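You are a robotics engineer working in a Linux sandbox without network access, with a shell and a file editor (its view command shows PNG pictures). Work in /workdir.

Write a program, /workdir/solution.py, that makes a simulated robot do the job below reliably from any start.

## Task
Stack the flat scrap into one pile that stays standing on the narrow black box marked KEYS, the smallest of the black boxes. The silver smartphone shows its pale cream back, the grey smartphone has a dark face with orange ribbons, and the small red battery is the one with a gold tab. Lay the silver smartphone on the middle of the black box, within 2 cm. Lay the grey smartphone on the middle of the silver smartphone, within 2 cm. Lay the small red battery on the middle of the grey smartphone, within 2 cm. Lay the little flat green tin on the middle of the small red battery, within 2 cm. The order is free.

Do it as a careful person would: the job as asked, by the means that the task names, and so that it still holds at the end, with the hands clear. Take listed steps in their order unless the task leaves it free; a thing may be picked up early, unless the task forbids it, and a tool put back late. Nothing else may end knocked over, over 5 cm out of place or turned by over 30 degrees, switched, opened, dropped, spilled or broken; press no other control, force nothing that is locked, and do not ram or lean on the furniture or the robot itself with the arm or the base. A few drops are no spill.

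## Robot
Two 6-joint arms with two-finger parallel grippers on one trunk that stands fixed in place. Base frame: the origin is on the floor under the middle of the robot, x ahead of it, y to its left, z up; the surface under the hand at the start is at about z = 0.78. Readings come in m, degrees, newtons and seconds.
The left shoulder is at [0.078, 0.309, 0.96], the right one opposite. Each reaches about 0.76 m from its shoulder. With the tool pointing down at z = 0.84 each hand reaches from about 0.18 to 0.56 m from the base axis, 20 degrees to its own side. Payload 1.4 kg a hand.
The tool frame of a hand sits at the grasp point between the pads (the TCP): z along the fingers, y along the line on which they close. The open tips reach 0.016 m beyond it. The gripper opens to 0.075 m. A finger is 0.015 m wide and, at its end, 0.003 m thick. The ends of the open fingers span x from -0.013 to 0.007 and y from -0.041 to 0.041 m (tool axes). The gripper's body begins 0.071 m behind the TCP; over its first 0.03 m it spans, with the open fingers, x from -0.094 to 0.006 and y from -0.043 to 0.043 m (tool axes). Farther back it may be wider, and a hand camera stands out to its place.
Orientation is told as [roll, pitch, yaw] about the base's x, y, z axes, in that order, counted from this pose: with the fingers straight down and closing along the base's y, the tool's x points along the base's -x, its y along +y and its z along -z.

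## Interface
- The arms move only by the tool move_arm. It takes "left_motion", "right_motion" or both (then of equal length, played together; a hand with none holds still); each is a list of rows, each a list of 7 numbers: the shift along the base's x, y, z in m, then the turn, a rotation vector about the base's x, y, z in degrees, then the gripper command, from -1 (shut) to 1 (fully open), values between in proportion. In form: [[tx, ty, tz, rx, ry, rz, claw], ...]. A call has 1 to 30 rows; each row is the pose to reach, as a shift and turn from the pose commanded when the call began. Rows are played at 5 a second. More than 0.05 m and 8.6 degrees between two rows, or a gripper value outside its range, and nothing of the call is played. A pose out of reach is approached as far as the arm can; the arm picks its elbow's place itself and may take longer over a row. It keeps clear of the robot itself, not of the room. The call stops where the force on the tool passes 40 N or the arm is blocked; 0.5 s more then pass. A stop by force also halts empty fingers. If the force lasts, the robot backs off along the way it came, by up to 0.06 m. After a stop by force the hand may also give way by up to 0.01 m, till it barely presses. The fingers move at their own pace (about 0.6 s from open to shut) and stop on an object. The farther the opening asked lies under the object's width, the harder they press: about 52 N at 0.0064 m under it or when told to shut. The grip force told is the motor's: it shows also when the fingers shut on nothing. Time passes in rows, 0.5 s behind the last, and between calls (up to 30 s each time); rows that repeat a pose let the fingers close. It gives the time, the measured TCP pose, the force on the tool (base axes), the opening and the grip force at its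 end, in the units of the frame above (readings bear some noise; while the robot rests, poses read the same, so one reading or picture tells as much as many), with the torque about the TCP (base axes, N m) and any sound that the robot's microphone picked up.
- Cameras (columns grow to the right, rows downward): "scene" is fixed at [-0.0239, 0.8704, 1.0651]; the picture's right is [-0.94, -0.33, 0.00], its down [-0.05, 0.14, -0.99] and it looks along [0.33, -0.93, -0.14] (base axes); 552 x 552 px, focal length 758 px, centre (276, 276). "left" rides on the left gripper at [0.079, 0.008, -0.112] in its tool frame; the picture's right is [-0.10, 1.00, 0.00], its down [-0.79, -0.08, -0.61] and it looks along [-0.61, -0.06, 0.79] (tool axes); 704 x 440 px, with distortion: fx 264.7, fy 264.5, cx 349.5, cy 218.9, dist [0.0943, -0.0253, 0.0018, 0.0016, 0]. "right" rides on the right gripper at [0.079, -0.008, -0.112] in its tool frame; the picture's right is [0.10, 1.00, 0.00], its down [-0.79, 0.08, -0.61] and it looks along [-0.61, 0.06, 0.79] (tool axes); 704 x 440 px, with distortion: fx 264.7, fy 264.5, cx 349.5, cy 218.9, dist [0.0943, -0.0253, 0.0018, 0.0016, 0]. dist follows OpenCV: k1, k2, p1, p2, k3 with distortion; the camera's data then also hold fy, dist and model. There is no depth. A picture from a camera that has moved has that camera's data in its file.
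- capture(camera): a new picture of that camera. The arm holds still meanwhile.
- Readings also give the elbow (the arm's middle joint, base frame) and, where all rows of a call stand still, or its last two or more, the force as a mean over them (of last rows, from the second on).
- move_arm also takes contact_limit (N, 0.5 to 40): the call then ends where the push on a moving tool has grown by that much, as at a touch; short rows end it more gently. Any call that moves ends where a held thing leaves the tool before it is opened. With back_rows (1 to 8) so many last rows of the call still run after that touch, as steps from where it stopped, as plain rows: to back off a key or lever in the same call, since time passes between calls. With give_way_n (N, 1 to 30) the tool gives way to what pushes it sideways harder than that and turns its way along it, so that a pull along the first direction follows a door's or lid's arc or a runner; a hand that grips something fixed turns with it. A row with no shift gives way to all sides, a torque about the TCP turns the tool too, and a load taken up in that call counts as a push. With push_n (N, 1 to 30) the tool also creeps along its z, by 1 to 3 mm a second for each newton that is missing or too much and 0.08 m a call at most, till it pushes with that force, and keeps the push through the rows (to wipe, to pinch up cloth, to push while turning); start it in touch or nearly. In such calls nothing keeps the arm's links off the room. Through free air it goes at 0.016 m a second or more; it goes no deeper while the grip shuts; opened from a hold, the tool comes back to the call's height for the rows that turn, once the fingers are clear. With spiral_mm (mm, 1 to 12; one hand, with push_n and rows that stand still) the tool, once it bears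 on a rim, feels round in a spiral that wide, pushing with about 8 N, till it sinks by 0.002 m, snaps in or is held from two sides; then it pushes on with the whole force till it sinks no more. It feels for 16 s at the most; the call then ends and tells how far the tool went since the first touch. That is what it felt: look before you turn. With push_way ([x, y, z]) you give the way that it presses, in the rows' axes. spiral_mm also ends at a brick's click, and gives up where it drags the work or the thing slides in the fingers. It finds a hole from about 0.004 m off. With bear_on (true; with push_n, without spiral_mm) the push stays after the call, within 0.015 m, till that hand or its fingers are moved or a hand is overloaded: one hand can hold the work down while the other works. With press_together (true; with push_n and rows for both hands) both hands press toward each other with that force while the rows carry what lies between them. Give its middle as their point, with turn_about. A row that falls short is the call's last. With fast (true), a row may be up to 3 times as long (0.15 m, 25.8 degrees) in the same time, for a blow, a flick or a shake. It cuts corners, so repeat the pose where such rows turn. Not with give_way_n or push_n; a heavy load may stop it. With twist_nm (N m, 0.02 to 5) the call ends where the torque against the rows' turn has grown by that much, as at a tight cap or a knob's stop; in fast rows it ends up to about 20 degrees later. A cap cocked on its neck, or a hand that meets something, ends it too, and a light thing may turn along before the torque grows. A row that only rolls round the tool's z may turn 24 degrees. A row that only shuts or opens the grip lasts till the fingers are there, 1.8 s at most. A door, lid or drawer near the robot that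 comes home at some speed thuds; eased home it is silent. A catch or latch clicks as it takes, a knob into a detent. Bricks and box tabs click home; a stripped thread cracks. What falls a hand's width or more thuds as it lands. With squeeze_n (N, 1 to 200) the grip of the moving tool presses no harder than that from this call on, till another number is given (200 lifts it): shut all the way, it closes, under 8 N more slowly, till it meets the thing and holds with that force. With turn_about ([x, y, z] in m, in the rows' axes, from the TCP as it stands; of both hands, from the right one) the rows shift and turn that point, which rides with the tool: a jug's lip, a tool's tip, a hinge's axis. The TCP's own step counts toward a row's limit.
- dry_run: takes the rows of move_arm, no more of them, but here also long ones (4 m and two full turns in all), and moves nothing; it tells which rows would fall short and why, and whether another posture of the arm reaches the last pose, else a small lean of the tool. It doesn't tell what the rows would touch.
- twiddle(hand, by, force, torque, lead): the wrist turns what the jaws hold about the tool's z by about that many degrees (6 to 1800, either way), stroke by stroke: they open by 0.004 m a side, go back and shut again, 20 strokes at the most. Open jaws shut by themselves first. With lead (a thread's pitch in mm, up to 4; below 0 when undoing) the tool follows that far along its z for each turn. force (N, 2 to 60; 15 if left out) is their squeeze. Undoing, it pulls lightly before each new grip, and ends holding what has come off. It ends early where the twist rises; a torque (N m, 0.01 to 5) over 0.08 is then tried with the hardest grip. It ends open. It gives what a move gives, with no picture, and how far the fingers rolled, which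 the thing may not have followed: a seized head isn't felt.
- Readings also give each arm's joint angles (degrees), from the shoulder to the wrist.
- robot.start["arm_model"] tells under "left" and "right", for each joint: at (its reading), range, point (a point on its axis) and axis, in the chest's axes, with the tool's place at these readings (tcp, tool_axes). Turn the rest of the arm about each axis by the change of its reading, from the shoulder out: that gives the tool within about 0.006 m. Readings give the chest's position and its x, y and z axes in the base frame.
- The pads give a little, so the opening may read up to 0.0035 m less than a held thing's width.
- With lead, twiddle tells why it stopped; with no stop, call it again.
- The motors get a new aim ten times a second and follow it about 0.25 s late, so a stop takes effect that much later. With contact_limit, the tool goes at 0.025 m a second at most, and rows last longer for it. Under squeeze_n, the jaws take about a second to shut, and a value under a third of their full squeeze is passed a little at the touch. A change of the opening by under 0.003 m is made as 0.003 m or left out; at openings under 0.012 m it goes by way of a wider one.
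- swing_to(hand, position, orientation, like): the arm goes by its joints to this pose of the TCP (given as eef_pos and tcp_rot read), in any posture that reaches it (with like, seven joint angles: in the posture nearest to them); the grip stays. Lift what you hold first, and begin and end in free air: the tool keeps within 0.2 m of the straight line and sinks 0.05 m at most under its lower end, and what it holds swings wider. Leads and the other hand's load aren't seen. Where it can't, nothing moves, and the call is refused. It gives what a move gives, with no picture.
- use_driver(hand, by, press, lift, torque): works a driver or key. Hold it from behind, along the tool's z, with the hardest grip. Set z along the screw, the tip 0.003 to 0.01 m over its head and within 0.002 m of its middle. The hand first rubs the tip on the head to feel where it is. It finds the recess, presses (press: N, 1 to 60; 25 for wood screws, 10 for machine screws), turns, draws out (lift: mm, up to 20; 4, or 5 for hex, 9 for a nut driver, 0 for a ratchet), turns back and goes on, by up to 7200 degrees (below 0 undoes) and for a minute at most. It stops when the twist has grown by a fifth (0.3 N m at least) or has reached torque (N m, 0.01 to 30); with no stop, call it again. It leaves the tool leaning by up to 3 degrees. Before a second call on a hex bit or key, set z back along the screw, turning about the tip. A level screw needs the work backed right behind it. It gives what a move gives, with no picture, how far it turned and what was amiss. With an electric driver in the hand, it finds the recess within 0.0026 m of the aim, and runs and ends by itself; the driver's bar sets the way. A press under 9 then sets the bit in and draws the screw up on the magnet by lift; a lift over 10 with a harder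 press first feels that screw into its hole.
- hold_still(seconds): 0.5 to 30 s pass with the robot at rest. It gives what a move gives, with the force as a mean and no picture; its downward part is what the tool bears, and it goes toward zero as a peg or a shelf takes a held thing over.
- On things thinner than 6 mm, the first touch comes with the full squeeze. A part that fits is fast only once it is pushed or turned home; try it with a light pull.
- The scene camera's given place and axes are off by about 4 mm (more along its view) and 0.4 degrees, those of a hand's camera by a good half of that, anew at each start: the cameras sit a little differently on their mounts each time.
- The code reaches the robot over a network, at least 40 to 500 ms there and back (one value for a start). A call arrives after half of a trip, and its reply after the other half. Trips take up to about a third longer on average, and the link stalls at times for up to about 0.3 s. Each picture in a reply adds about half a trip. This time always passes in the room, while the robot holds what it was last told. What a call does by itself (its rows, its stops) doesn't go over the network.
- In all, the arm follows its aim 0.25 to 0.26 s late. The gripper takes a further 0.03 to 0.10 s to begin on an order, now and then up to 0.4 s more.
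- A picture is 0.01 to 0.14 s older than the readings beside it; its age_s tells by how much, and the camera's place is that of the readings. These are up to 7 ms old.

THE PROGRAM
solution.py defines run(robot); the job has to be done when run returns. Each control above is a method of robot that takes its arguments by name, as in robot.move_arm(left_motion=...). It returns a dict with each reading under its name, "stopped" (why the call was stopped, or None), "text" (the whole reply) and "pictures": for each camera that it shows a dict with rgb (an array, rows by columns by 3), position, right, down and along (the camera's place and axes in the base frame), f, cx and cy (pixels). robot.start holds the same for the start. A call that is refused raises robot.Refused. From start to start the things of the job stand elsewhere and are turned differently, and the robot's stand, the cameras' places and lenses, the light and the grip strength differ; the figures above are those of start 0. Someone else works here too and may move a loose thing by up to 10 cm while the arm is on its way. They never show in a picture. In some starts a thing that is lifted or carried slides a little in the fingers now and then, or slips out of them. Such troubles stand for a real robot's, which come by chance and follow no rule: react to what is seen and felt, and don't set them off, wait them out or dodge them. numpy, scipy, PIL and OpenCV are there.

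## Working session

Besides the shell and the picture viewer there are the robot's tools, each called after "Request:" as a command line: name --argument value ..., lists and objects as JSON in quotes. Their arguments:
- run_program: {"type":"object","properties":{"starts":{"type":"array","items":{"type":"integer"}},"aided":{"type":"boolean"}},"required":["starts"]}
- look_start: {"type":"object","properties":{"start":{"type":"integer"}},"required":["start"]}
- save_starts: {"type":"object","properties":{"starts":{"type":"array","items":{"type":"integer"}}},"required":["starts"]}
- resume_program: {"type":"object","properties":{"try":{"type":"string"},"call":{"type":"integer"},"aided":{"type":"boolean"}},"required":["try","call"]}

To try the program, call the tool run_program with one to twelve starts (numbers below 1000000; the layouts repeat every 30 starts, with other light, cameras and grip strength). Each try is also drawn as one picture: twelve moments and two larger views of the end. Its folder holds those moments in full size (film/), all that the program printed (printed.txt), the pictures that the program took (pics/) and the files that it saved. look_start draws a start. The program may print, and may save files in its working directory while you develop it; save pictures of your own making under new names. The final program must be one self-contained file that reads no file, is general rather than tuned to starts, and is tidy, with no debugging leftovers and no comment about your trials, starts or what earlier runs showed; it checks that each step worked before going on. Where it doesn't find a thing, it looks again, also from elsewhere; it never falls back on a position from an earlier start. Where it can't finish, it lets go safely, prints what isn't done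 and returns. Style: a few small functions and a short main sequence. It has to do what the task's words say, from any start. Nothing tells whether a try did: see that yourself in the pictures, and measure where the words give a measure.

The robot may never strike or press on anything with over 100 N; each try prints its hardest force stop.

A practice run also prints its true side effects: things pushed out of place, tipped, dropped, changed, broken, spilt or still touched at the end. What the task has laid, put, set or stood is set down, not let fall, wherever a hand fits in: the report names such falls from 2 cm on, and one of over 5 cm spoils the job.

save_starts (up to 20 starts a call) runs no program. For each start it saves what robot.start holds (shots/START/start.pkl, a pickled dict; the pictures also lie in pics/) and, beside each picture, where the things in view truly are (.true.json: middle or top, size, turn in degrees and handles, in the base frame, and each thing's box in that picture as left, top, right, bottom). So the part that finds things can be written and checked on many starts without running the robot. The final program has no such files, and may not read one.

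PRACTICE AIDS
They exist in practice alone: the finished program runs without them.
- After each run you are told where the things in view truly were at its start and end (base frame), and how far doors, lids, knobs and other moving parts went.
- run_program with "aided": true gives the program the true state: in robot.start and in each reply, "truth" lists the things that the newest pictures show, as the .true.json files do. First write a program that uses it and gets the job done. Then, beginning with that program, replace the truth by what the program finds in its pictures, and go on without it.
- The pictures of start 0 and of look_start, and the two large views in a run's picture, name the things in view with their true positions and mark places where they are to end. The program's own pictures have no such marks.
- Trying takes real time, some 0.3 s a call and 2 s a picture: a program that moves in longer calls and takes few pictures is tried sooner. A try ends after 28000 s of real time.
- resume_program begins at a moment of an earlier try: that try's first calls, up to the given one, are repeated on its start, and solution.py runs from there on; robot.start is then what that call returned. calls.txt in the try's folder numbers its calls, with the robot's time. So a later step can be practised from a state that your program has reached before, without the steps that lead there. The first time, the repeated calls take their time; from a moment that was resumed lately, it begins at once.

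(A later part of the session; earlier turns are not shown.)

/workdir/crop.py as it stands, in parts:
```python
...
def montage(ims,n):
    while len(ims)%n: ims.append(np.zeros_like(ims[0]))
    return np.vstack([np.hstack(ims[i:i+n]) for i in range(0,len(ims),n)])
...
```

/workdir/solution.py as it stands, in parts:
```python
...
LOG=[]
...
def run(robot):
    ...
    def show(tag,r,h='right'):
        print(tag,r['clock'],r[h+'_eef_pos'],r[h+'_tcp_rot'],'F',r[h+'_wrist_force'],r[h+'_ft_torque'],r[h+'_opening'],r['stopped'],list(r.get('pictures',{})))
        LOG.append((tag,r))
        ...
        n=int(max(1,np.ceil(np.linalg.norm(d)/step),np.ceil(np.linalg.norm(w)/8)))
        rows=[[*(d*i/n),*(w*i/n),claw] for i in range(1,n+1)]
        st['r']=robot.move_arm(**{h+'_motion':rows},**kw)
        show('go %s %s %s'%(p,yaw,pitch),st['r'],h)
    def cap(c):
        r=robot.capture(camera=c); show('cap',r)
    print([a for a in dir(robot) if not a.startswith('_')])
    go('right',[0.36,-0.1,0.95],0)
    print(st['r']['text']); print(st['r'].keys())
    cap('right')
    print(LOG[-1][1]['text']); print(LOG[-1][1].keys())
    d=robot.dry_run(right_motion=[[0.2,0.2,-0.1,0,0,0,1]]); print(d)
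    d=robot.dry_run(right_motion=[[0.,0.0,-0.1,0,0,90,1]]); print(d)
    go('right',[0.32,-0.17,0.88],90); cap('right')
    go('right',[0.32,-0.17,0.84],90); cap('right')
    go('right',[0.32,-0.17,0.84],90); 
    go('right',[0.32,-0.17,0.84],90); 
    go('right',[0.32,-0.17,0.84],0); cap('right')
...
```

Request:
run_program --starts '[0]' --aided true

```text
start 0: the program crashed; ended at 1 s after 2 calls; force stops 0; side effects: none; picture: runs/003_start0/film.png
truly, at the start (base frame, m): old smartphone middle [0.424, 0.093, 0.784], turned -90.0 degrees; spares box middle [0.29, -0.064, 0.79], turned -162.0 degrees; old smartphone middle [0.32, -0.17, 0.783], turned -90.0 degrees; small scrap battery middle [0.417, -0.003, 0.782], turned -90.0 degrees; solder wick tin middle [0.46, -0.043, 0.783], turned 133.0 degrees; phone display middle [0.32, -0.168, 0.795], turned -93.0 degrees; iron cord middle [0.552, -0.302, 0.786]; SIM adapter middle [0.632, -0.277, 0.781], turned 4.0 degrees; station heat knob middle [0.649, -0.286, 0.807], turned to -120.0 degrees (shut -120.0, open 120.0); charging socket middle [0.555, 0.045, 0.781], turned -80.0 degrees; plastic card middle [0.665, -0.244, 0.78], turned -178.0 degrees; station power switch middle [0.685, -0.27, 0.813], turned to -10.0 degrees (shut -10.0, open 10.0); sticker film middle [0.678, -0.197, 0.781], turned -166.0 degrees; card reader middle [0.601, 0.318, 0.784], turned -178.0 degrees; charging socket middle [0.545, 0.226, 0.781], turned -40.0 degrees; SIM adapter middle [0.696, -0.154, 0.78], turned -147.0 degrees
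truly, at the end (base frame, m): old smartphone middle [0.424, 0.093, 0.784], turned -90.0 degrees; spares box middle [0.29, -0.064, 0.79], turned -162.0 degrees; old smartphone middle [0.32, -0.17, 0.783], turned -90.0 degrees; small scrap battery middle [0.417, -0.003, 0.782], turned -90.0 degrees; solder wick tin middle [0.46, -0.043, 0.783], turned 133.0 degrees; phone display middle [0.32, -0.168, 0.795], turned -93.0 degrees; iron cord middle [0.552, -0.302, 0.786]; masking tape roll middle [0.618, 0.349, 0.928], turned 0.0 degrees; sticker film middle [0.678, -0.197, 0.781], turned -166.0 degrees; station heat knob middle [0.649, -0.286, 0.807], turned to -120.0 degrees (shut -120.0, open 120.0); SIM adapter middle [0.696, -0.154, 0.78], turned -147.0 degrees; plastic card middle [0.665, -0.244, 0.78], turned -178.0 degrees; SIM adapter middle [0.714, -0.103, 0.78], turned -164.0 degrees; station power switch middle [0.685, -0.27, 0.813], turned to -10.0 degrees (shut -10.0, open 10.0); card reader middle [0.601, 0.318, 0.784], turned -178.0 degrees; charging socket middle [0.545, 0.226, 0.781], turned -40.0 degrees
truly, parts that move: station heat knob turns from -120 (shut) to 120 (open) degrees: -120 at the start, -120 to -120 on the way, -120 at the end; station power switch turns from -10 (shut) to 10 (open) degrees: -10 at the start, -10 to -10 on the way, -10 at the end
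['Refused', 'start']
go [0.36, -0.1, 0.95] 0 0 1.2 [0.3599, -0.1003, 0.9496] [0.4, -0.2, 0.3] F [-5.9, -4.8, -3.7] [0.03, 0.0, 0.08] 0.075 None []
clock: 1.2
left_eef_pos: [0.276, 0.4415, 0.9876]
left_tcp_rot: [0.6, 0.1, 0.1]
left_wrist_force: [1.0, -0.4, -0.6]
left_ft_torque: [0.02, 0.01, -0.01]
left_opening: 0.075
left_gripper_force: 0.1
left_joint angles: [-28.2, 5.1, 0.0, 97.6, 77.2, 90.6, -28.1]
left_elbow: [0.098, 0.32, 1.223]
right_eef_pos: [0.3599, -0.1003, 0.9496]
right_tcp_rot: [0.4, -0.2, 0.3]
right_wrist_force: [-5.9, -4.8, -3.7]
right_ft_torque: [0.03, 0.0, 0.08]
right_opening: 0.075
right_gripper_force: 0.0
right_joint angles: [30.1, 28.1, 0.0, 76.4, 75.1, 89.8, 29.8]
right_elbow: [0.1852, -0.228, 1.1928]
right joints allow a turn about the tool's z of: [90.0, -150.0]
chest position: [0.0001, -0.0001, 0.9599]
chest axes: [[1.0, 0.0, 0.0], [0.0, 1.0, 0.0], [0.0, 0.0, 1.0]]
dict_keys(['stopped', 'text', 'clock', 'left_eef_pos', 'left_tcp_rot', 'left_wrist_force', 'left_ft_torque', 'left_opening', 'left_gripper_force', 'left_joint angles', 'left_elbow', 'right_eef_pos', 'right_tcp_rot', 'right_wrist_force', 'right_ft_torque', 'right_opening', 'right_gripper_force', 'right_joint angles', 'right_elbow', "right joints allow a turn about the tool's z of", 'chest position', 'chest axes', 'truth', 'pictures'])
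Traceback (most recent call last):
  File "solution.py", line 25, in run
    cap('right')
    ~~~^^^^^^^^^
  File "solution.py", line 21, in cap
    r=robot.capture(camera=c); show('cap',r)
                               ~~~~^^^^^^^^^
  File "solution.py", line 10, in show
    print(tag,r['clock'],r[h+'_eef_pos'],r[h+'_tcp_rot'],'F',r[h+'_wrist_force'],r[h+'_ft_torque'],r[h+'_opening'],r['stopped'],list(r.get('pictures',{})))
              ~^^^^^^^^^
KeyError: 'clock'
```

```bash
cd /workdir; python3 - <<'E'
s=open('solution.py').read()
s=s.replace("r=robot.capture(camera=c); show('cap',r)","r=robot.capture(camera=c); LOG.append(('cap',r))")
s=s.replace("    print(st['r']['text']); print(st['r'].keys())\n","")
open('solution.py','w').write(s)
E
```

```text
(no output)
```

Request:
run_program --starts '[0]' --aided true

```text
start 0: the program ran to its end; ended at 37 s after 35 calls; force stops 0; side effects: none; picture: runs/004_start0/film.png
truly, at the start (base frame, m): old smartphone middle [0.424, 0.093, 0.784], turned -90.0 degrees; spares box middle [0.29, -0.064, 0.79], turned -162.0 degrees; old smartphone middle [0.32, -0.17, 0.783], turned -90.0 degrees; small scrap battery middle [0.417, -0.003, 0.782], turned -90.0 degrees; solder wick tin middle [0.46, -0.043, 0.783], turned 133.0 degrees; phone display middle [0.32, -0.168, 0.795], turned -93.0 degrees; iron cord middle [0.552, -0.302, 0.786]; SIM adapter middle [0.632, -0.277, 0.781], turned 4.0 degrees; station heat knob middle [0.649, -0.286, 0.807], turned to -120.0 degrees (shut -120.0, open 120.0); charging socket middle [0.555, 0.045, 0.781], turned -80.0 degrees; plastic card middle [0.665, -0.244, 0.78], turned -178.0 degrees; station power switch middle [0.685, -0.27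, 0.813], turned to -10.0 degrees (shut -10.0, open 10.0); sticker film middle [0.678, -0.197, 0.781], turned -166.0 degrees; card reader middle [0.601, 0.318, 0.784], turned -178.0 degrees; charging socket middle [0.545, 0.226, 0.781], turned -40.0 degrees; SIM adapter middle [0.696, -0.154, 0.78], turned -147.0 degrees
truly, at the end (base frame, m): old smartphone middle [0.424, 0.093, 0.784], turned -90.0 degrees; spares box middle [0.29, -0.064, 0.79], turned -162.0 degrees; old smartphone middle [0.32, -0.17, 0.783], turned -90.0 degrees; small scrap battery middle [0.417, -0.003, 0.782], turned -90.0 degrees; solder wick tin middle [0.46, -0.043, 0.783], turned 133.0 degrees; phone display middle [0.32, -0.168, 0.795], turned -93.0 degrees; iron cord middle [0.552, -0.302, 0.786]; sticker film middle [0.678, -0.197, 0.781], turned -166.0 degrees; plastic card middle [0.665, -0.244, 0.78], turned -178.0 degrees; SIM adapter middle [0.696, -0.154, 0.78], turned -147.0 degrees; station heat knob middle [0.649, -0.286, 0.807], turned to -120.0 degrees (shut -120.0, open 120.0); station power switch middle [0.685, -0.27, 0.813], turned to -10.0 degrees (shut -10.0, open 10.0); carrier tape middle [0.712, -0.203, 0.785], turned -147.0 degrees; rubber gasket middle [0.715, -0.199, 0.787]; connector strip middle [0.719, -0.189, 0.781], turned -165.0 degrees; switch flex middle [0.726, -0.153, 0.782], turned -149.0 degrees
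truly, parts that move: station heat knob turns from -120 (shut) to 120 (open) degrees: -120 at the start, -120 to -120 on the way, -120 at the end; station power switch turns from -10 (shut) to 10 (open) degrees: -10 at the start, -10 to -10 on the way, -10 at the end
None []
go [0.32, -0.17, 0.84] 0 0 9.9 [0.3208, -0.1665, 0.8373] [-0.2, 0.4, 0.7] F [1.4, 1.0, -1.2] [0.03, -0.04, 0.09] 0.075 None []
go [0.32, -0.17, 0.84] -70 0 12.4 [0.3199, -0.1705, 0.8395] [-0.3, -0.4, -70.0] F [4.0, 1.6, 0.3] [0.02, 0.07, 0.06] 0.075 None []
go [0.32, -0.17, 0.88] 0 0 14.8 [0.3208, -0.1728, 0.8815] [0.5, -0.4, -1.2] F [-3.5, -1.9, -0.6] [0.0, -0.04, -0.04] 0.075 None []
go [0.417, -0.003, 0.88] 90 0 17.8 [0.4177, -0.0001, 0.8861] [-0.7, -0.3, 90.2] F [-2.0, -2.9, 0.4] [0.04, -0.03, -0.08] 0.075 None []
go [0.417, -0.003, 0.83] 90 0 18.8 [0.4168, -0.0015, 0.8324] [-0.1, 0.2, 90.5] F [0.9, 0.7, 3.6] [-0.07, 0.0, -0.02] 0.075 None []
go [0.417, -0.003, 0.88] 60 0 20.3 [0.4143, -0.0046, 0.8685] [1.0, 1.2, 60.7] F [8.6, 8.8, 0.8] [-0.1, 0.01, 0.07] 0.075 None []
go [0.42, -0.13, 0.88] 0 0 22.4 [0.4231, -0.1286, 0.88] [-0.2, -0.2, -0.4] F [6.8, 3.4, 0.8] [-0.05, 0.06, 0.05] 0.075 None []
go [0.42, -0.13, 0.83] 0 0 23.4 [0.4223, -0.1289, 0.8395] [0.4, -1.5, -0.2] F [1.3, 0.7, 2.0] [-0.04, 0.07, -0.04] 0.075 None []
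go [0.42, -0.13, 0.78] 0 0 24.5 [0.4181, -0.1309, 0.8376] [0.0, -0.4, -0.2] F [0.0, 0.6, -0.3] [-0.01, 0.01, -0.02] 0.075 stopped in row 2 (right hand): the force on the tool changed by as much as was asked; the commanded pose now lies on the row's line, as far along as the tool got []
clock: 24.5

hold 26.2 [0.4177, -0.1311, 0.8378] [-0.1, -0.3, -0.2] F [-3.3, -0.2, 0.7] [0.02, 0.01, -0.02] 0.075 None []
go [0.42, -0.13, 0.83] 0 0 26.9 [0.4195, -0.1302, 0.8336] [-0.1, -0.4, -0.2] F [-4.7, -1.9, 0.5] [-0.03, 0.01, -0.04] 0.075 None []
go [0.42, -0.13, 0.78] 0 0 29.6 [0.4219, -0.1299, 0.7973] [0.0, 0.0, 0.2] F [0.8, 0.5, -0.3] [-0.03, -0.02, -0.03] 0.075 stopped in row 10 (right hand): the force on the tool changed by as much as was asked; the commanded pose now lies on the row's line, as far along as the tool got []
clock: 29.6

hold 31.2 [0.4216, -0.1299, 0.7971] [0.0, 0.0, 0.2] F [1.0, 1.5, 0.3] [-0.01, 0.0, 0.03] 0.075 None []
go [0.42, -0.13, 0.83] 0 0 32.0 [0.4162, -0.1313, 0.8214] [-0.4, 1.1, 0.2] F [-2.9, -0.9, -1.8] [-0.01, -0.03, 0.04] 0.075 None []
go [0.42, -0.13, 0.78] 0 0 34.4 [0.4255, -0.128, 0.797] [0.6, -1.4, 0.0] F [-0.3, -0.3, 3.6] [-0.12, -0.01, -0.03] 0.075 None []
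clock: 34.4

hold 36.0 [0.4255, -0.128, 0.7969] [0.6, -1.4, -0.1] F [0.3, 1.0, 4.8] [-0.11, 0.02, -0.01] 0.075 None []
go [0.42, -0.13, 0.83] 0 0 36.8 [0.4127, -0.1339, 0.8111] [-0.7, 1.9, -0.1] F [4.8, 2.2, -2.9] [0.0, -0.02, -0.04] 0.075 None []
```

```bash
cd /workdir/runs/004_start0; ls . pics film; head -c 2500 printed.txt | cut -c1-700; cat calls.txt | head -20 | cut -c1-200
```

```text
.:
calls.txt
film
film.png
log.pkl
pics
printed.txt
solution.py

film:
00_0s.png
01_5s.png
02_5s.png
03_12s.png
04_18s.png
05_23s.png
06_23s.png
07_30s.png
08_36s.png
09_37s.png
10_37s.png
11_37s.png

pics:
000_left.json
000_left.png
000_right.json
000_right.png
000_scene.json
000_scene.png
002_right.json
002_right.png
006_right.json
006_right.png
009_right.json
009_right.png
013_right.json
013_right.png
016_right.json
016_right.png
021_right.json
021_right.png
026_right.json
026_right.png
028_right.json
028_right.png
033_right.json
033_right.png
037_right.json
037_right.png
041_scene.json
041_scene.png
['Refused', 'start']
go [0.36, -0.1, 0.95] 0 0 1.2 [0.3599, -0.1003, 0.9496] [0.4, -0.2, 0.3] F [-5.9, -4.8, -3.7] [0.03, 0.0, 0.08] 0.075 None []
taken
dict_keys(['stopped', 'text', 'taken', 'truth', 'pictures'])
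{'stopped': None, 'text': 'right hand would fall short: row 1 (row 1: joint 4 at its end (1 is at the shoulder); short by 0.201 m and 0.0 degrees; no clear posture reaches the last pose from here)', 'right hand would fall short': 'row 1 (row 1: joint 4 at its end (1 is at the shoulder); short by 0.201 m and 0.0 degrees; no clear posture reaches the last pose from here)', 'truth': [{'name': 'old smartphone', 'centre': [0.424, 0.093, 0.784], 'size': [0.094, 0.052, 0.008], 'yaw': -90.0, 'tilt': 0, 'foot_top_z': [0.78, 0.788]}, {'name': 'spares box', 'centre': [0.29, -0.064, 0.79], 'size': [0.056, 0.024, 0.02], 'yaw': -162.0, 'tilt': 0, 'foot_top_z': [0.78, 0.8]}, {'name': 'old smartphone', 'cen
1 1.2 s move_arm
2 1.2 s capture
3 1.3 s dry_run
4 1.4 s dry_run
5 4.4 s move_arm
6 4.4 s capture
7 5.2 s move_arm
8 5.3 s capture
9 6.1 s move_arm
10 6.9 s move_arm
11 9.9 s move_arm
12 10.0 s capture
13 12.4 s move_arm
14 12.4 s capture
15 14.8 s move_arm
16 17.8 s move_arm
17 18.8 s move_arm
18 18.9 s capture
19 20.3 s move_arm
20 22.4 s move_arm
```

```bash
cd /workdir; grep -v "^{" runs/004_start0/printed.txt | sed -n 4,10p | cut -c1-300; grep "^{" runs/004_start0/printed.txt | tail -1 | cut -c1-300;  python3 - <<'E'
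import cv2,numpy as np
from crop import montage
ims=[cv2.imread(f'runs/004_start0/pics/{n:03d}_right.png') for n in [6,9,13,16,21,33]]
cv2.imwrite('viz/a.png',montage(ims,2))
E
```

```text
dict_keys(['stopped', 'text', 'taken', 'truth', 'pictures'])
go [0.32, -0.17, 0.88] 90 0 4.4 [0.3211, -0.1691, 0.8792] [0.1, 0.3, 89.2] F [4.7, 2.2, 0.2] [-0.02, 0.05, -0.08] 0.075 None []
go [0.32, -0.17, 0.84] 90 0 5.2 [0.3203, -0.1699, 0.8456] [-1.0, -0.4, 90.2] F [-1.3, -0.4, 2.2] [-0.05, 0.06, -0.06] 0.075 None []
go [0.32, -0.17, 0.84] 90 0 6.1 [0.3187, -0.1722, 0.8383] [0.2, 0.2, 90.0] F [-3.8, -1.7, 0.3] [-0.07, 0.06, -0.04] 0.075 None []
go [0.32, -0.17, 0.84] 90 0 6.9 [0.3187, -0.1708, 0.8384] [0.3, 0.2, 90.1] F [-4.1, -2.1, -2.0] [-0.01, -0.06, -0.01] 0.075 None []
go [0.32, -0.17, 0.84] 0 0 9.9 [0.3208, -0.1665, 0.8373] [-0.2, 0.4, 0.7] F [1.4, 1.0, -1.2] [0.03, -0.04, 0.09] 0.075 None []
go [0.32, -0.17, 0.84] -70 0 12.4 [0.3199, -0.1705, 0.8395] [-0.3, -0.4, -70.0] F [4.0, 1.6, 0.3] [0.02, 0.07, 0.06] 0.075 None []
{'stopped': None, 'text': 'every row is in reach', 'every row is in reach': '', 'truth': [{'name': 'old smartphone', 'centre': [0.424, 0.093, 0.784], 'size': [0.094, 0.052, 0.008], 'yaw': -90.0, 'tilt': 0, 'foot_top_z': [0.78, 0.788]}, {'name': 'spares box', 'centre': [0.29, -0.064, 0.79], 'size': [
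```

View /workdir/viz/a.png

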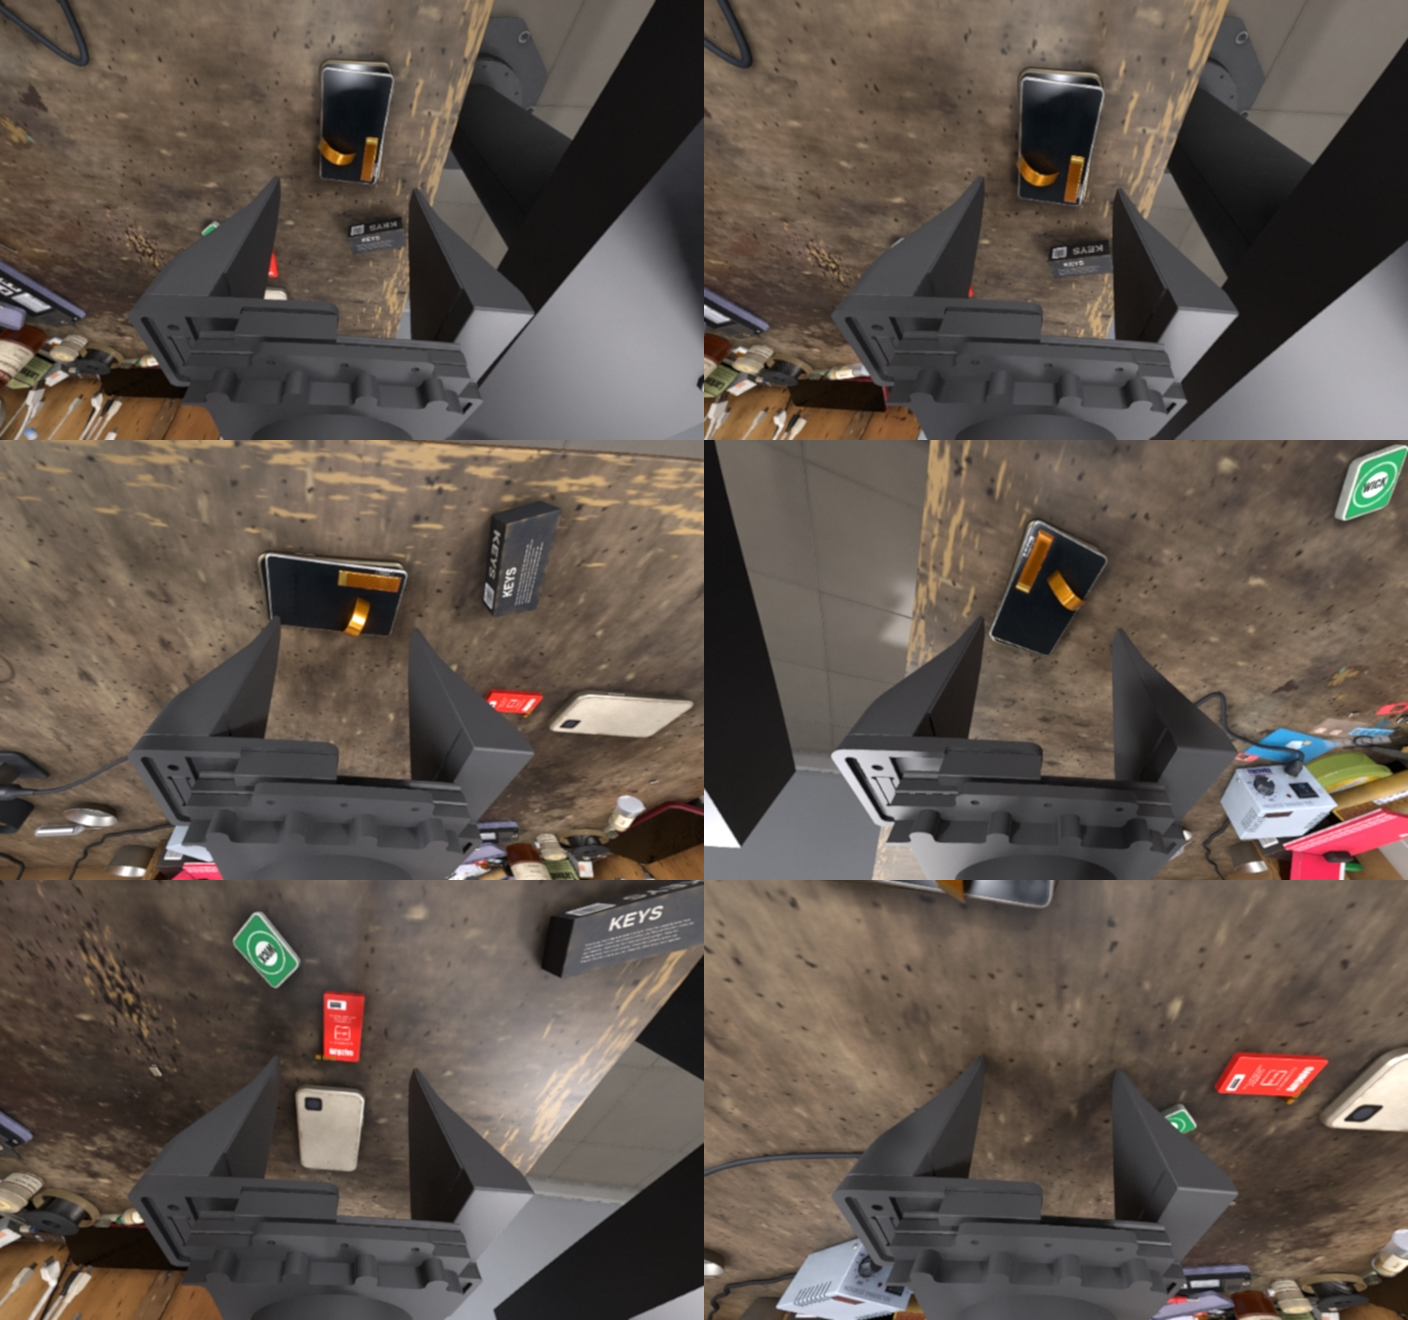

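```bash
cd /workdir; python3 - <<'E'
import cv2,numpy as np
from crop import montage
def c(n,x,y,w=160,h=160,z=4):
    im=cv2.imread(f'runs/004_start0/pics/{n:03d}_right.png')
    return cv2.resize(im[y-h//2:y+h//2,x-w//2:x+w//2],None,fx=z,fy=z,interpolation=cv2.INTER_CUBIC)
ims=[c(9,355,137),c(13,335,155),c(21,310,115),c(13,520,120)]
cv2.imwrite('viz/a.png',montage(ims,2))
E
```

```text
(no output)
```

View /workdir/viz/a.png

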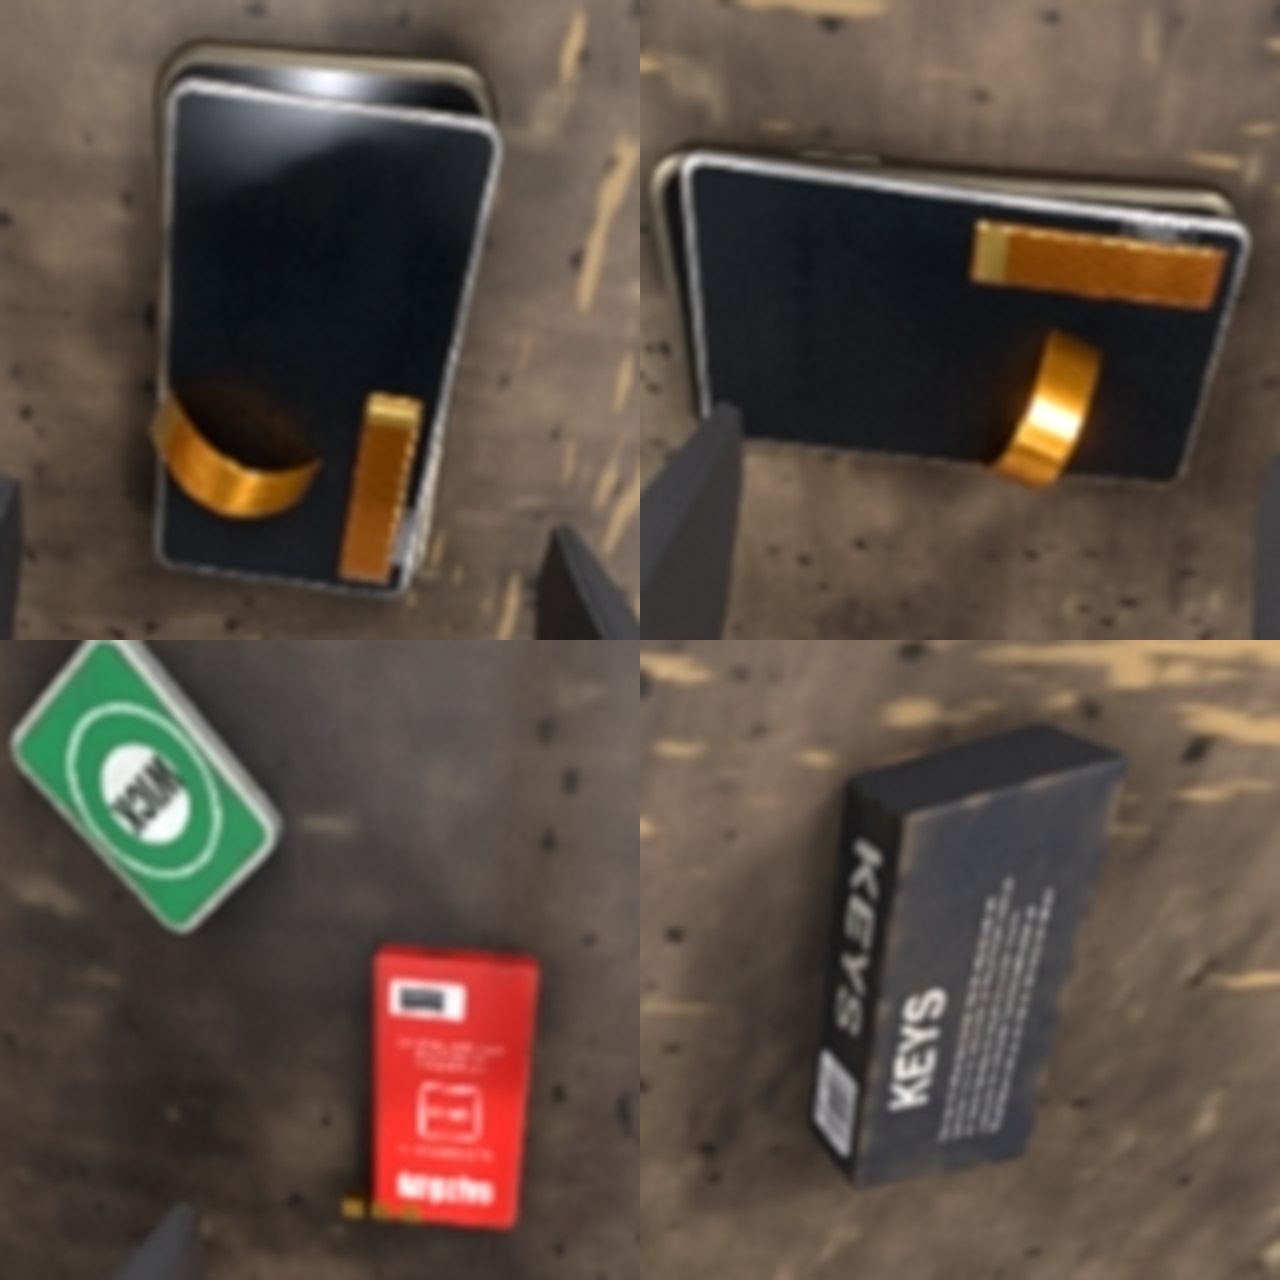

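```bash
cd /workdir; cat > kin.py <<'E'
import numpy as np, pickle, json
from scipy.spatial.transform import Rotation as Rot
from scipy.optimize import least_squares
DOWN=np.diag([-1.,1,-1])
class Kin:
    def __init__(s,start,h):
        m=start['arm_model'][h]; s.idx=[i for i in range(7) if np.any(m['axis'][i])]
        s.at=np.array(m['at'])[s.idx]; s.rng=np.array(m['range'])[s.idx]
        s.pt=np.array(m['point'])[s.idx]+start['chest position']; s.ax=np.array(m['axis'])[s.idx]
        s.ax/=np.linalg.norm(s.ax,axis=1)[:,None]
        s.p=np.array(m['tcp'])+start['chest position']; s.R=Rot.from_matrix(np.array(m['tool_axes']).T).as_matrix()
    def fk(s,q):
        Rs=Rot.from_rotvec(s.ax*np.radians(q-s.at)[:,None]).as_matrix()
        p,R=s.p,s.R
        for i in range(5,-1,-1):
            p=s.pt[i]+Rs[i]@(p-s.pt[i]); R=Rs[i]@R
        return p,R
    def ik(s,p,R,q0=None):
        def f(q):
            a,b=s.fk(q); return np.r_[(a-p)*1000,Rot.from_matrix(b@R.T).as_rotvec(degrees=True)*3]
        q0=s.at if q0 is None else q0
        r=least_squares(f,np.clip(q0,s.rng[:,0]+1,s.rng[:,1]-1),bounds=(s.rng[:,0],s.rng[:,1]),max_nfev=40)
        return r.x,np.linalg.norm(r.fun)
def ori(yaw,lean=0):
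    return Rot.from_euler('ZY',[yaw,-lean],degrees=True).as_matrix()@DOWN
def things(s):
    th={}
    for c in ['right','left','scene']:
        for t in json.load(open(f'shots/{s}/pics/000_{c}.true.json'))['things']:
            n=t['name']
            if n=='old smartphone': n='silver' if t['size'][0]>0.092 else 'grey'
            n={'spares box':'box','small scrap battery':'battery','solder wick tin':'tin'}.get(n,n)
            th[n]=t
    return th
if __name__=='__main__':
    st=pickle.load(open('shots/0/start.pkl','rb'))
    K={h:Kin(st,h) for h in['left','right']}
    print(K['right'].fk(np.array([30.1, 28.1, 76.4, 75.1, 89.8, 29.8])))
    k=K['right']
    for lean in [0,10,20,30]:
      for yaw in [0,45,90,-90]:
        out=[]
        for z in [0.796,0.86]:
            ok=[r for r in np.arange(0.1,0.75,0.01) if k.ik(np.array([0.06+r,-0.3,z]),ori(yaw,lean),np.array([0,50,60,60,90,-yaw]))[1]<1]
            out.append((round(min(ok),2),round(max(ok),2)) if ok else None)
        print(lean,yaw,out)
    for r in [0.2,0.3,0.4,0.45,0.5,0.52]:
        print(r,k.ik(np.array([0.06+r,-0.3,0.796]),ori(0))[0].round(1))
E
python3 kin.py
```

```text
(array([ 0.36034598, -0.10011483,  0.94900625]), array([[-0.99997771, -0.00529889,  0.00406332],
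       [-0.00527278,  0.99996555,  0.00641019],
       [-0.00409714,  0.00638862, -0.9999712 ]]))
0 0 [(np.float64(0.1), np.float64(0.48)), (np.float64(0.1), np.float64(0.47))]
0 45 [(np.float64(0.1), np.float64(0.5)), (np.float64(0.1), np.float64(0.48))]
0 90 [(np.float64(0.1), np.float64(0.53)), (np.float64(0.1), np.float64(0.51))]
0 -90 [(np.float64(0.1), np.float64(0.53)), (np.float64(0.1), np.float64(0.51))]
10 0 [(np.float64(0.1), np.float64(0.53)), (np.float64(0.1), np.float64(0.51))]
10 45 [(np.float64(0.1), np.float64(0.53)), (np.float64(0.1), np.float64(0.51))]
10 90 [(np.float64(0.1), np.float64(0.53)), (np.float64(0.1), np.float64(0.51))]
10 -90 [(np.float64(0.1), np.float64(0.53)), (np.float64(0.1), np.float64(0.51))]
20 0 [(np.float64(0.1), np.float64(0.57)), (np.float64(0.1), np.float64(0.55))]
20 45 [(np.float64(0.1), np.float64(0.56)), (np.float64(0.1), np.float64(0.54))]
20 90 [(np.float64(0.1), np.float64(0.53)), (np.float64(0.1), np.float64(0.51))]
20 -90 [(np.float64(0.1), np.float64(0.53)), (np.float64(0.1), np.float64(0.51))]
30 0 [(np.float64(0.16), np.float64(0.61)), (np.float64(0.1), np.float64(0.6))]
30 45 [(np.float64(0.1), np.float64(0.59)), (np.float64(0.1), np.float64(0.57))]
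30 90 [(np.float64(0.1), np.float64(0.52)), (np.float64(0.1), np.float64(0.5))]
30 -90 [(np.float64(0.1), np.float64(0.52)), (np.float64(0.1), np.float64(0.5))]
0.2 [  0.   10.9 139.3  29.8  90.    0. ]
0.3 [  0.   28.4 113.5  38.1  90.    0. ]
0.4 [ 0.  47.2 80.7 52.1 90.   0. ]
0.45 [ 0.  59.7 57.  63.3 90.   0. ]
0.5 [ 0.  81.4 13.7 82.7 90.   0. ]
0.52 [ 0.  81.3 13.7 79.6 90.   0. ]
```

```bash
cd /workdir; python3 - <<'E'
from kin import *
for s in range(30):
    th=things(s); o=[]
    for n in ['box','silver','grey','battery','tin']:
        c=np.array(th[n]['centre'][:2]); L=np.linalg.norm(c-[.06,.3]); R=np.linalg.norm(c-[.06,-.3])
        o.append(f'{n} L{L:.2f} R{R:.2f}')
    print(s,' | '.join(o))
E
```

```text
0 box L0.43 R0.33 | silver L0.42 R0.54 | grey L0.54 R0.29 | battery L0.47 R0.46 | tin L0.53 R0.48
1 box L0.52 R0.49 | silver L0.43 R0.65 | grey L0.59 R0.38 | battery L0.56 R0.68 | tin L0.69 R0.50
2 box L0.50 R0.44 | silver L0.47 R0.56 | grey L0.59 R0.38 | battery L0.53 R0.66 | tin L0.67 R0.46
3 box L0.52 R0.23 | silver L0.39 R0.44 | grey L0.58 R0.27 | battery L0.46 R0.47 | tin L0.51 R0.42
4 box L0.50 R0.43 | silver L0.44 R0.66 | grey L0.59 R0.38 | battery L0.44 R0.49 | tin L0.66 R0.45
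5 box L0.60 R0.48 | silver L0.39 R0.60 | grey L0.61 R0.32 | battery L0.50 R0.52 | tin L0.60 R0.40
6 box L0.51 R0.41 | silver L0.29 R0.60 | grey L0.49 R0.32 | battery L0.30 R0.52 | tin L0.58 R0.46
7 box L0.50 R0.42 | silver L0.40 R0.62 | grey L0.59 R0.38 | battery L0.46 R0.52 | tin L0.61 R0.56
8 box L0.46 R0.38 | silver L0.50 R0.61 | grey L0.56 R0.34 | battery L0.53 R0.54 | tin L0.58 R0.44
9 box L0.41 R0.45 | silver L0.43 R0.67 | grey L0.52 R0.36 | battery L0.47 R0.61 | tin L0.57 R0.45
10 box L0.46 R0.37 | silver L0.40 R0.54 | grey L0.56 R0.34 | battery L0.38 R0.48 | tin L0.61 R0.47
11 box L0.43 R0.38 | silver L0.37 R0.64 | grey L0.52 R0.36 | battery L0.50 R0.58 | tin L0.52 R0.49
12 box L0.60 R0.42 | silver L0.40 R0.54 | grey L0.61 R0.32 | battery L0.57 R0.55 | tin L0.69 R0.49
13 box L0.44 R0.46 | silver L0.53 R0.70 | grey L0.55 R0.40 | battery L0.43 R0.53 | tin L0.56 R0.59
14 box L0.40 R0.34 | silver L0.38 R0.65 | grey L0.54 R0.29 | battery L0.50 R0.52 | tin L0.65 R0.34
15 box L0.44 R0.40 | silver L0.29 R0.60 | grey L0.49 R0.32 | battery L0.37 R0.48 | tin L0.57 R0.42
16 box L0.43 R0.45 | silver L0.38 R0.62 | grey L0.52 R0.36 | battery L0.47 R0.53 | tin L0.55 R0.58
17 box L0.48 R0.39 | silver L0.45 R0.67 | grey L0.59 R0.38 | battery L0.46 R0.50 | tin L0.61 R0.53
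18 box L0.52 R0.41 | silver L0.48 R0.67 | grey L0.56 R0.34 | battery L0.52 R0.61 | tin L0.67 R0.47
19 box L0.38 R0.41 | silver L0.35 R0.59 | grey L0.49 R0.32 | battery L0.39 R0.62 | tin L0.55 R0.42
20 box L0.56 R0.40 | silver L0.39 R0.49 | grey L0.58 R0.27 | battery L0.54 R0.46 | tin L0.71 R0.40
21 box L0.48 R0.41 | silver L0.31 R0.55 | grey L0.54 R0.29 | battery L0.37 R0.42 | tin L0.68 R0.42
22 box L0.46 R0.38 | silver L0.44 R0.64 | grey L0.56 R0.34 | battery L0.39 R0.45 | tin L0.54 R0.47
23 box L0.42 R0.38 | silver L0.38 R0.65 | grey L0.52 R0.36 | battery L0.48 R0.60 | tin L0.45 R0.44
24 box L0.43 R0.32 | silver L0.37 R0.53 | grey L0.54 R0.29 | battery L0.43 R0.58 | tin L0.57 R0.40
25 box L0.48 R0.45 | silver L0.36 R0.56 | grey L0.52 R0.36 | battery L0.47 R0.67 | tin L0.54 R0.55
26 box L0.44 R0.35 | silver L0.39 R0.54 | grey L0.52 R0.36 | battery L0.44 R0.63 | tin L0.63 R0.47
27 box L0.52 R0.29 | silver L0.48 R0.58 | grey L0.56 R0.34 | battery L0.48 R0.48 | tin L0.50 R0.43
28 box L0.48 R0.46 | silver L0.46 R0.67 | grey L0.59 R0.38 | battery L0.43 R0.56 | tin L0.66 R0.43
29 box L0.47 R0.40 | silver L0.35 R0.58 | grey L0.56 R0.34 | battery L0.42 R0.49 | tin L0.62 R0.45
```

```bash
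cd /workdir; df -h . | tail -1; cat > solution.py <<'E'
import numpy as np, pickle, time
from scipy.spatial.transform import Rotation as Rot
DOWN=np.diag([-1.,1,-1])
LOG=[]
def pose(r,h):
    return np.array(r[h+'_eef_pos']), Rot.from_euler('xyz',r[h+'_tcp_rot'],degrees=True).as_matrix()@DOWN
def ori(yaw,lean=0):
    return Rot.from_euler('ZY',[yaw,-lean],degrees=True).as_matrix()@DOWN
def run(robot):
    st={'r':robot.start}
    th={}
    def note(r):
        for t in r['truth']:
            n=t['name']
            if n=='old smartphone': n='silver' if t['size'][0]>0.092 else 'grey'
            n={'spares box':'box','small scrap battery':'battery','solder wick tin':'tin'}.get(n,n)
            th[n]=t
    note(robot.start)
    def go(h,p,yaw,lean=0,claw=1,step=0.045,**kw):
        p0,R0=pose(st['r'],h)
        R=ori(yaw,lean)
        d=np.array(p)-p0; w=Rot.from_matrix(R@R0.T).as_rotvec(degrees=True)
        n=int(max(1,np.ceil(np.linalg.norm(d)/step),np.ceil(np.linalg.norm(w)/8)))
        rows=[[*(d*i/n),*(w*i/n),claw] for i in range(1,n+1)]
        r=st['r']=robot.move_arm(**{h+'_motion':rows},**kw)
        if r['stopped']: print(h,p,yaw,lean,r['stopped'])
    def cap(c,tag):
        r=robot.capture(camera=c); note(r)
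        LOG.append(dict(tag=tag,hand=c,pic=r['pictures'][c],read={k:v for k,v in st['r'].items() if k not in('pictures','truth','text')},truth=dict(th)))
    go('left',[0.28,0.40,0.98],0)
    for h,s in (('right',-1),('left',1)):
        for p,yaw,lean in (([0.33,0.04*s,0.97],0,0),([0.46,0.15*s,0.96],0,12),([0.31,0.21*s,0.98],0,0),([0.40,0.36*s,0.98],0,0)):
            go(h,p,yaw,lean); cap(h,'survey')
    rng=np.random.default_rng(int(abs(robot.start['left_eef_pos'][0])*1e5))
    for h,s,names in (('right',-1,['grey','box','tin']),('left',1,['silver','battery'])):
        for n in names:
            c=np.array(th[n]['centre']); v=c[:2]-[0.06,0.3*s]; r=np.linalg.norm(v); az=np.degrees(np.arctan2(v[1],v[0]))
            yaw=az+((th[n]['yaw']-az+90)%180-90); lean=0
            if r>0.47 and n!='silver':
                yaw=az+((th[n]['yaw']-az+45)%90-45); lean=25
            go(h,[c[0]-0.03,c[1],0.9],yaw,lean)
            go(h,[c[0],c[1],0.85 if n in('box','grey') else 0.835],yaw,lean); cap(h,n)
            go(h,[c[0]-0.03,c[1],0.9],yaw,lean)
        go(h,[0.28,0.40*s,0.98],0)
    pickle.dump(LOG,open('log.pkl','wb'))
E
```

```text
/dev/vda        252G  1.5G   80G   2% /
```

Request:
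run_program --starts '[1,2,3]' --aided true

```text
start 1: the program ran to its end; ended at 41 s after 39 calls; force stops 0; side effects: none; picture: runs/005_start1/film.png
truly, at the start (base frame, m): old smartphone middle [0.48, 0.202, 0.784], turned -90.0 degrees; spares box middle [0.462, -0.022, 0.79], turned -178.0 degrees; old smartphone middle [0.42, -0.17, 0.783], turned -90.0 degrees; small scrap battery middle [0.587, 0.125, 0.782], turned -90.0 degrees; solder wick tin middle [0.544, -0.195, 0.783], turned -166.0 degrees; phone display middle [0.42, -0.168, 0.795], turned -93.0 degrees; iron cord middle [0.652, -0.302, 0.786]
truly, at the end (base frame, m): old smartphone middle [0.48, 0.202, 0.784], turned -90.0 degrees; spares box middle [0.462, -0.022, 0.79], turned -178.0 degrees; old smartphone middle [0.42, -0.17, 0.783], turned -90.0 degrees; small scrap battery middle [0.587, 0.125, 0.782], turned -90.0 degrees; solder wick tin middle [0.544, -0.195, 0.783], turned -166.0 degrees; phone display middle [0.42, -0.168, 0.795], turned -93.0 degrees; iron cord middle [0.652, -0.302, 0.786]; masking tape roll middle [0.718, 0.349, 0.928], turned 0.0 degrees; charging socket middle [0.645, 0.226, 0.781], turned -40.0 degrees
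truly, parts that move: station heat knob turns from -120 (shut) to 120 (open) degrees: -120 at the start, -120 to -120 on the way, -120 at the end; station power switch turns from -10 (shut) to 10 (open) degrees: -10 at the start, -10 to -10 on the way, -10 at the end

start 2: the program ran to its end; ended at 56 s after 39 calls; force stops 0; side effects: none; picture: runs/005_start2/film.png
truly, at the start (base frame, m): old smartphone middle [0.469, 0.078, 0.784], turned -90.0 degrees; spares box middle [0.422, -0.051, 0.79], turned -42.0 degrees; old smartphone middle [0.42, -0.17, 0.783], turned -90.0 degrees; small scrap battery middle [0.565, 0.13, 0.782], turned -90.0 degrees; solder wick tin middle [0.509, -0.191, 0.783], turned -22.0 degrees; phone display middle [0.42, -0.168, 0.795], turned -93.0 degrees; iron cord middle [0.652, -0.302, 0.786]; SIM adapter middle [0.732, -0.277, 0.781], turned 4.0 degrees
truly, at the end (base frame, m): old smartphone middle [0.469, 0.078, 0.784], turned -90.0 degrees; spares box middle [0.422, -0.051, 0.79], turned -42.0 degrees; old smartphone middle [0.42, -0.17, 0.783], turned -90.0 degrees; small scrap battery middle [0.565, 0.13, 0.782], turned -90.0 degrees; solder wick tin middle [0.509, -0.191, 0.783], turned -22.0 degrees; phone display middle [0.42, -0.168, 0.795], turned -93.0 degrees; iron cord middle [0.652, -0.302, 0.786]; masking tape roll middle [0.718, 0.349, 0.928], turned 0.0 degrees; soldering iron middle [0.665, -0.574, 0.811], turned 0.0 degrees; charging socket middle [0.645, 0.226, 0.781], turned -40.0 degrees
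truly, parts that move: station heat knob turns from -120 (shut) to 120 (open) degrees: -120 at the start, -120 to -120 on the way, -120 at the end; station power switch turns from -10 (shut) to 10 (open) degrees: -10 at the start, -10 to -10 on the way, -10 at the end

start 3: the program ran to its end; ended at 51 s after 39 calls; force stops 1, the hardest at 40 N; side effects: none; picture: runs/005_start3/film.png
truly, at the start (base frame, m): old smartphone middle [0.347, 0.037, 0.784], turned -90.0 degrees; spares box middle [0.26, -0.185, 0.79], turned -89.0 degrees; old smartphone middle [0.32, -0.22, 0.783], turned -90.0 degrees; small scrap battery middle [0.412, 0.007, 0.782], turned -90.0 degrees; solder wick tin middle [0.413, -0.068, 0.783], turned 0.0 degrees; phone display middle [0.32, -0.218, 0.795], turned -93.0 degrees; iron cord middle [0.552, -0.352, 0.786]; USB cable plug middle [0.618, 0.178, 0.898], turned -92.0 degrees; USB cable middle [0.62, 0.182, 1.118]; station heat knob middle [0.649, -0.336, 0.807], turned to -120.0 degrees (shut -120.0, open 120.0); SIM adapter middle [0.632, -0.327, 0.781], turned 4.0 degrees; USB cable middle [0.639, 0.188, 1.101]; USB cable plug middle [0.639, 0.18, 0.863], turned -100.0 degrees; plastic card middle [0.665, -0.294, 0.78], turned -178.0 degrees; station power switch middle [0.685, -0.32, 0.813], turned to -10.0 degrees (shut -10.0, open 10.0); USB cable middle [0.662, 0.184, 1.096]
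truly, at the end (base frame, m): old smartphone middle [0.347, 0.037, 0.784], turned -90.0 degrees; spares box middle [0.26, -0.185, 0.79], turned -89.0 degrees; old smartphone middle [0.32, -0.22, 0.783], turned -90.0 degrees; small scrap battery middle [0.412, 0.007, 0.782], turned -90.0 degrees; solder wick tin middle [0.413, -0.068, 0.783], turned 0.0 degrees; phone display middle [0.32, -0.218, 0.795], turned -93.0 degrees; iron cord middle [0.552, -0.352, 0.786]; soldering iron middle [0.565, -0.624, 0.811], turned 0.0 degrees; card reader middle [0.601, 0.268, 0.784], turned -178.0 degrees; USB cable plug middle [0.618, 0.178, 0.898], turned -92.0 degrees; iron rest middle [0.565, -0.615, 0.8], turned -90.0 degrees; station heat knob middle [0.649, -0.336, 0.807], turned to -120.0 degrees (shut -120.0, open 120.0); SIM adapter middle [0.632, -0.327, 0.781], turned 4.0 degrees; USB cable middle [0.62, 0.182, 1.118]; USB cable middle [0.639, 0.188, 1.101]; USB cable plug middle [0.639, 0.18, 0.863], turned -100.0 degrees
truly, parts that move: station heat knob turns from -120 (shut) to 120 (open) degrees: -120 at the start, -120 to -120 on the way, -120 at the end; station power switch turns from -10 (shut) to 10 (open) degrees: -10 at the start, -10 to -10 on the way, -10 at the end
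left [0.4, 0.36, 0.98] 0 0 stopped in row 4 (left hand): the force on the tool passed its limit at 40 N (the readings are from after the stop); the commanded pose is now the measured one
```

```bash
cd /workdir; ls runs
```

```text
003_start0
004_start0
005_start1
005_start2
005_start3
```

View /workdir/runs/005_start3/film.png

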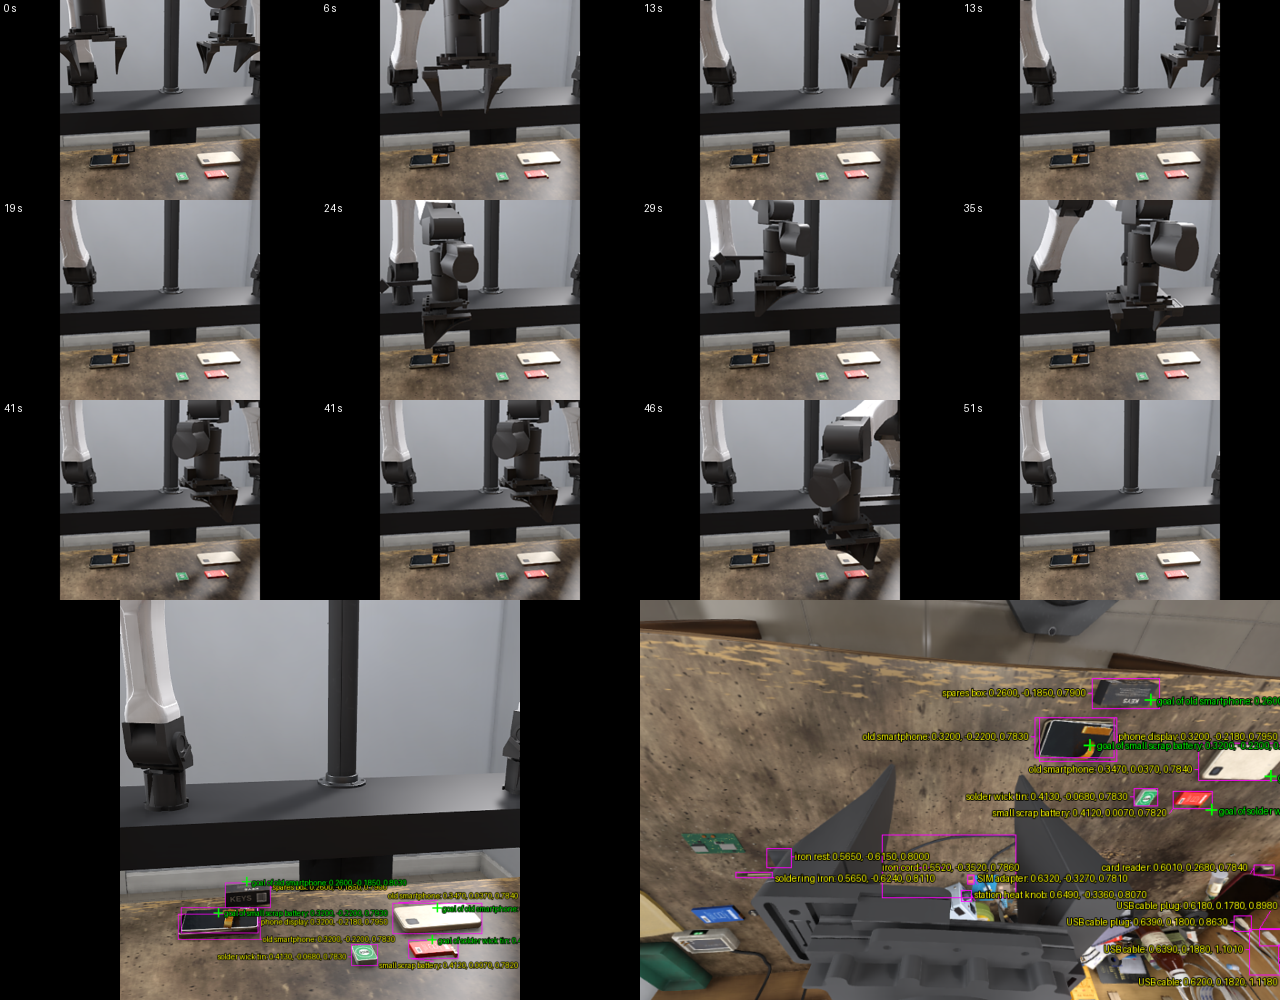

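```bash
cd /workdir; python3 - <<'E'
import cv2,numpy as np,pickle
from crop import montage
L=pickle.load(open('runs/005_start3/log.pkl','rb'))
ims=[l['pic']['rgb'][...,::-1] for l in L[4:8]]
for l in L[4:8]: print(l['read']['left_eef_pos'],l['read']['left_wrist_force'])
cv2.imwrite('viz/a.png',montage(ims,2))
E
```

```text
[0.3325, 0.0407, 0.9724] [-7.3, 6.6, -3.6]
[0.4594, 0.1492, 0.9606] [-8.9, 3.0, -3.9]
[0.3142, 0.2104, 0.9749] [5.4, -1.9, 2.3]
[0.3831, 0.3357, 0.9831] [2.9, 0.1, 1.8]
```

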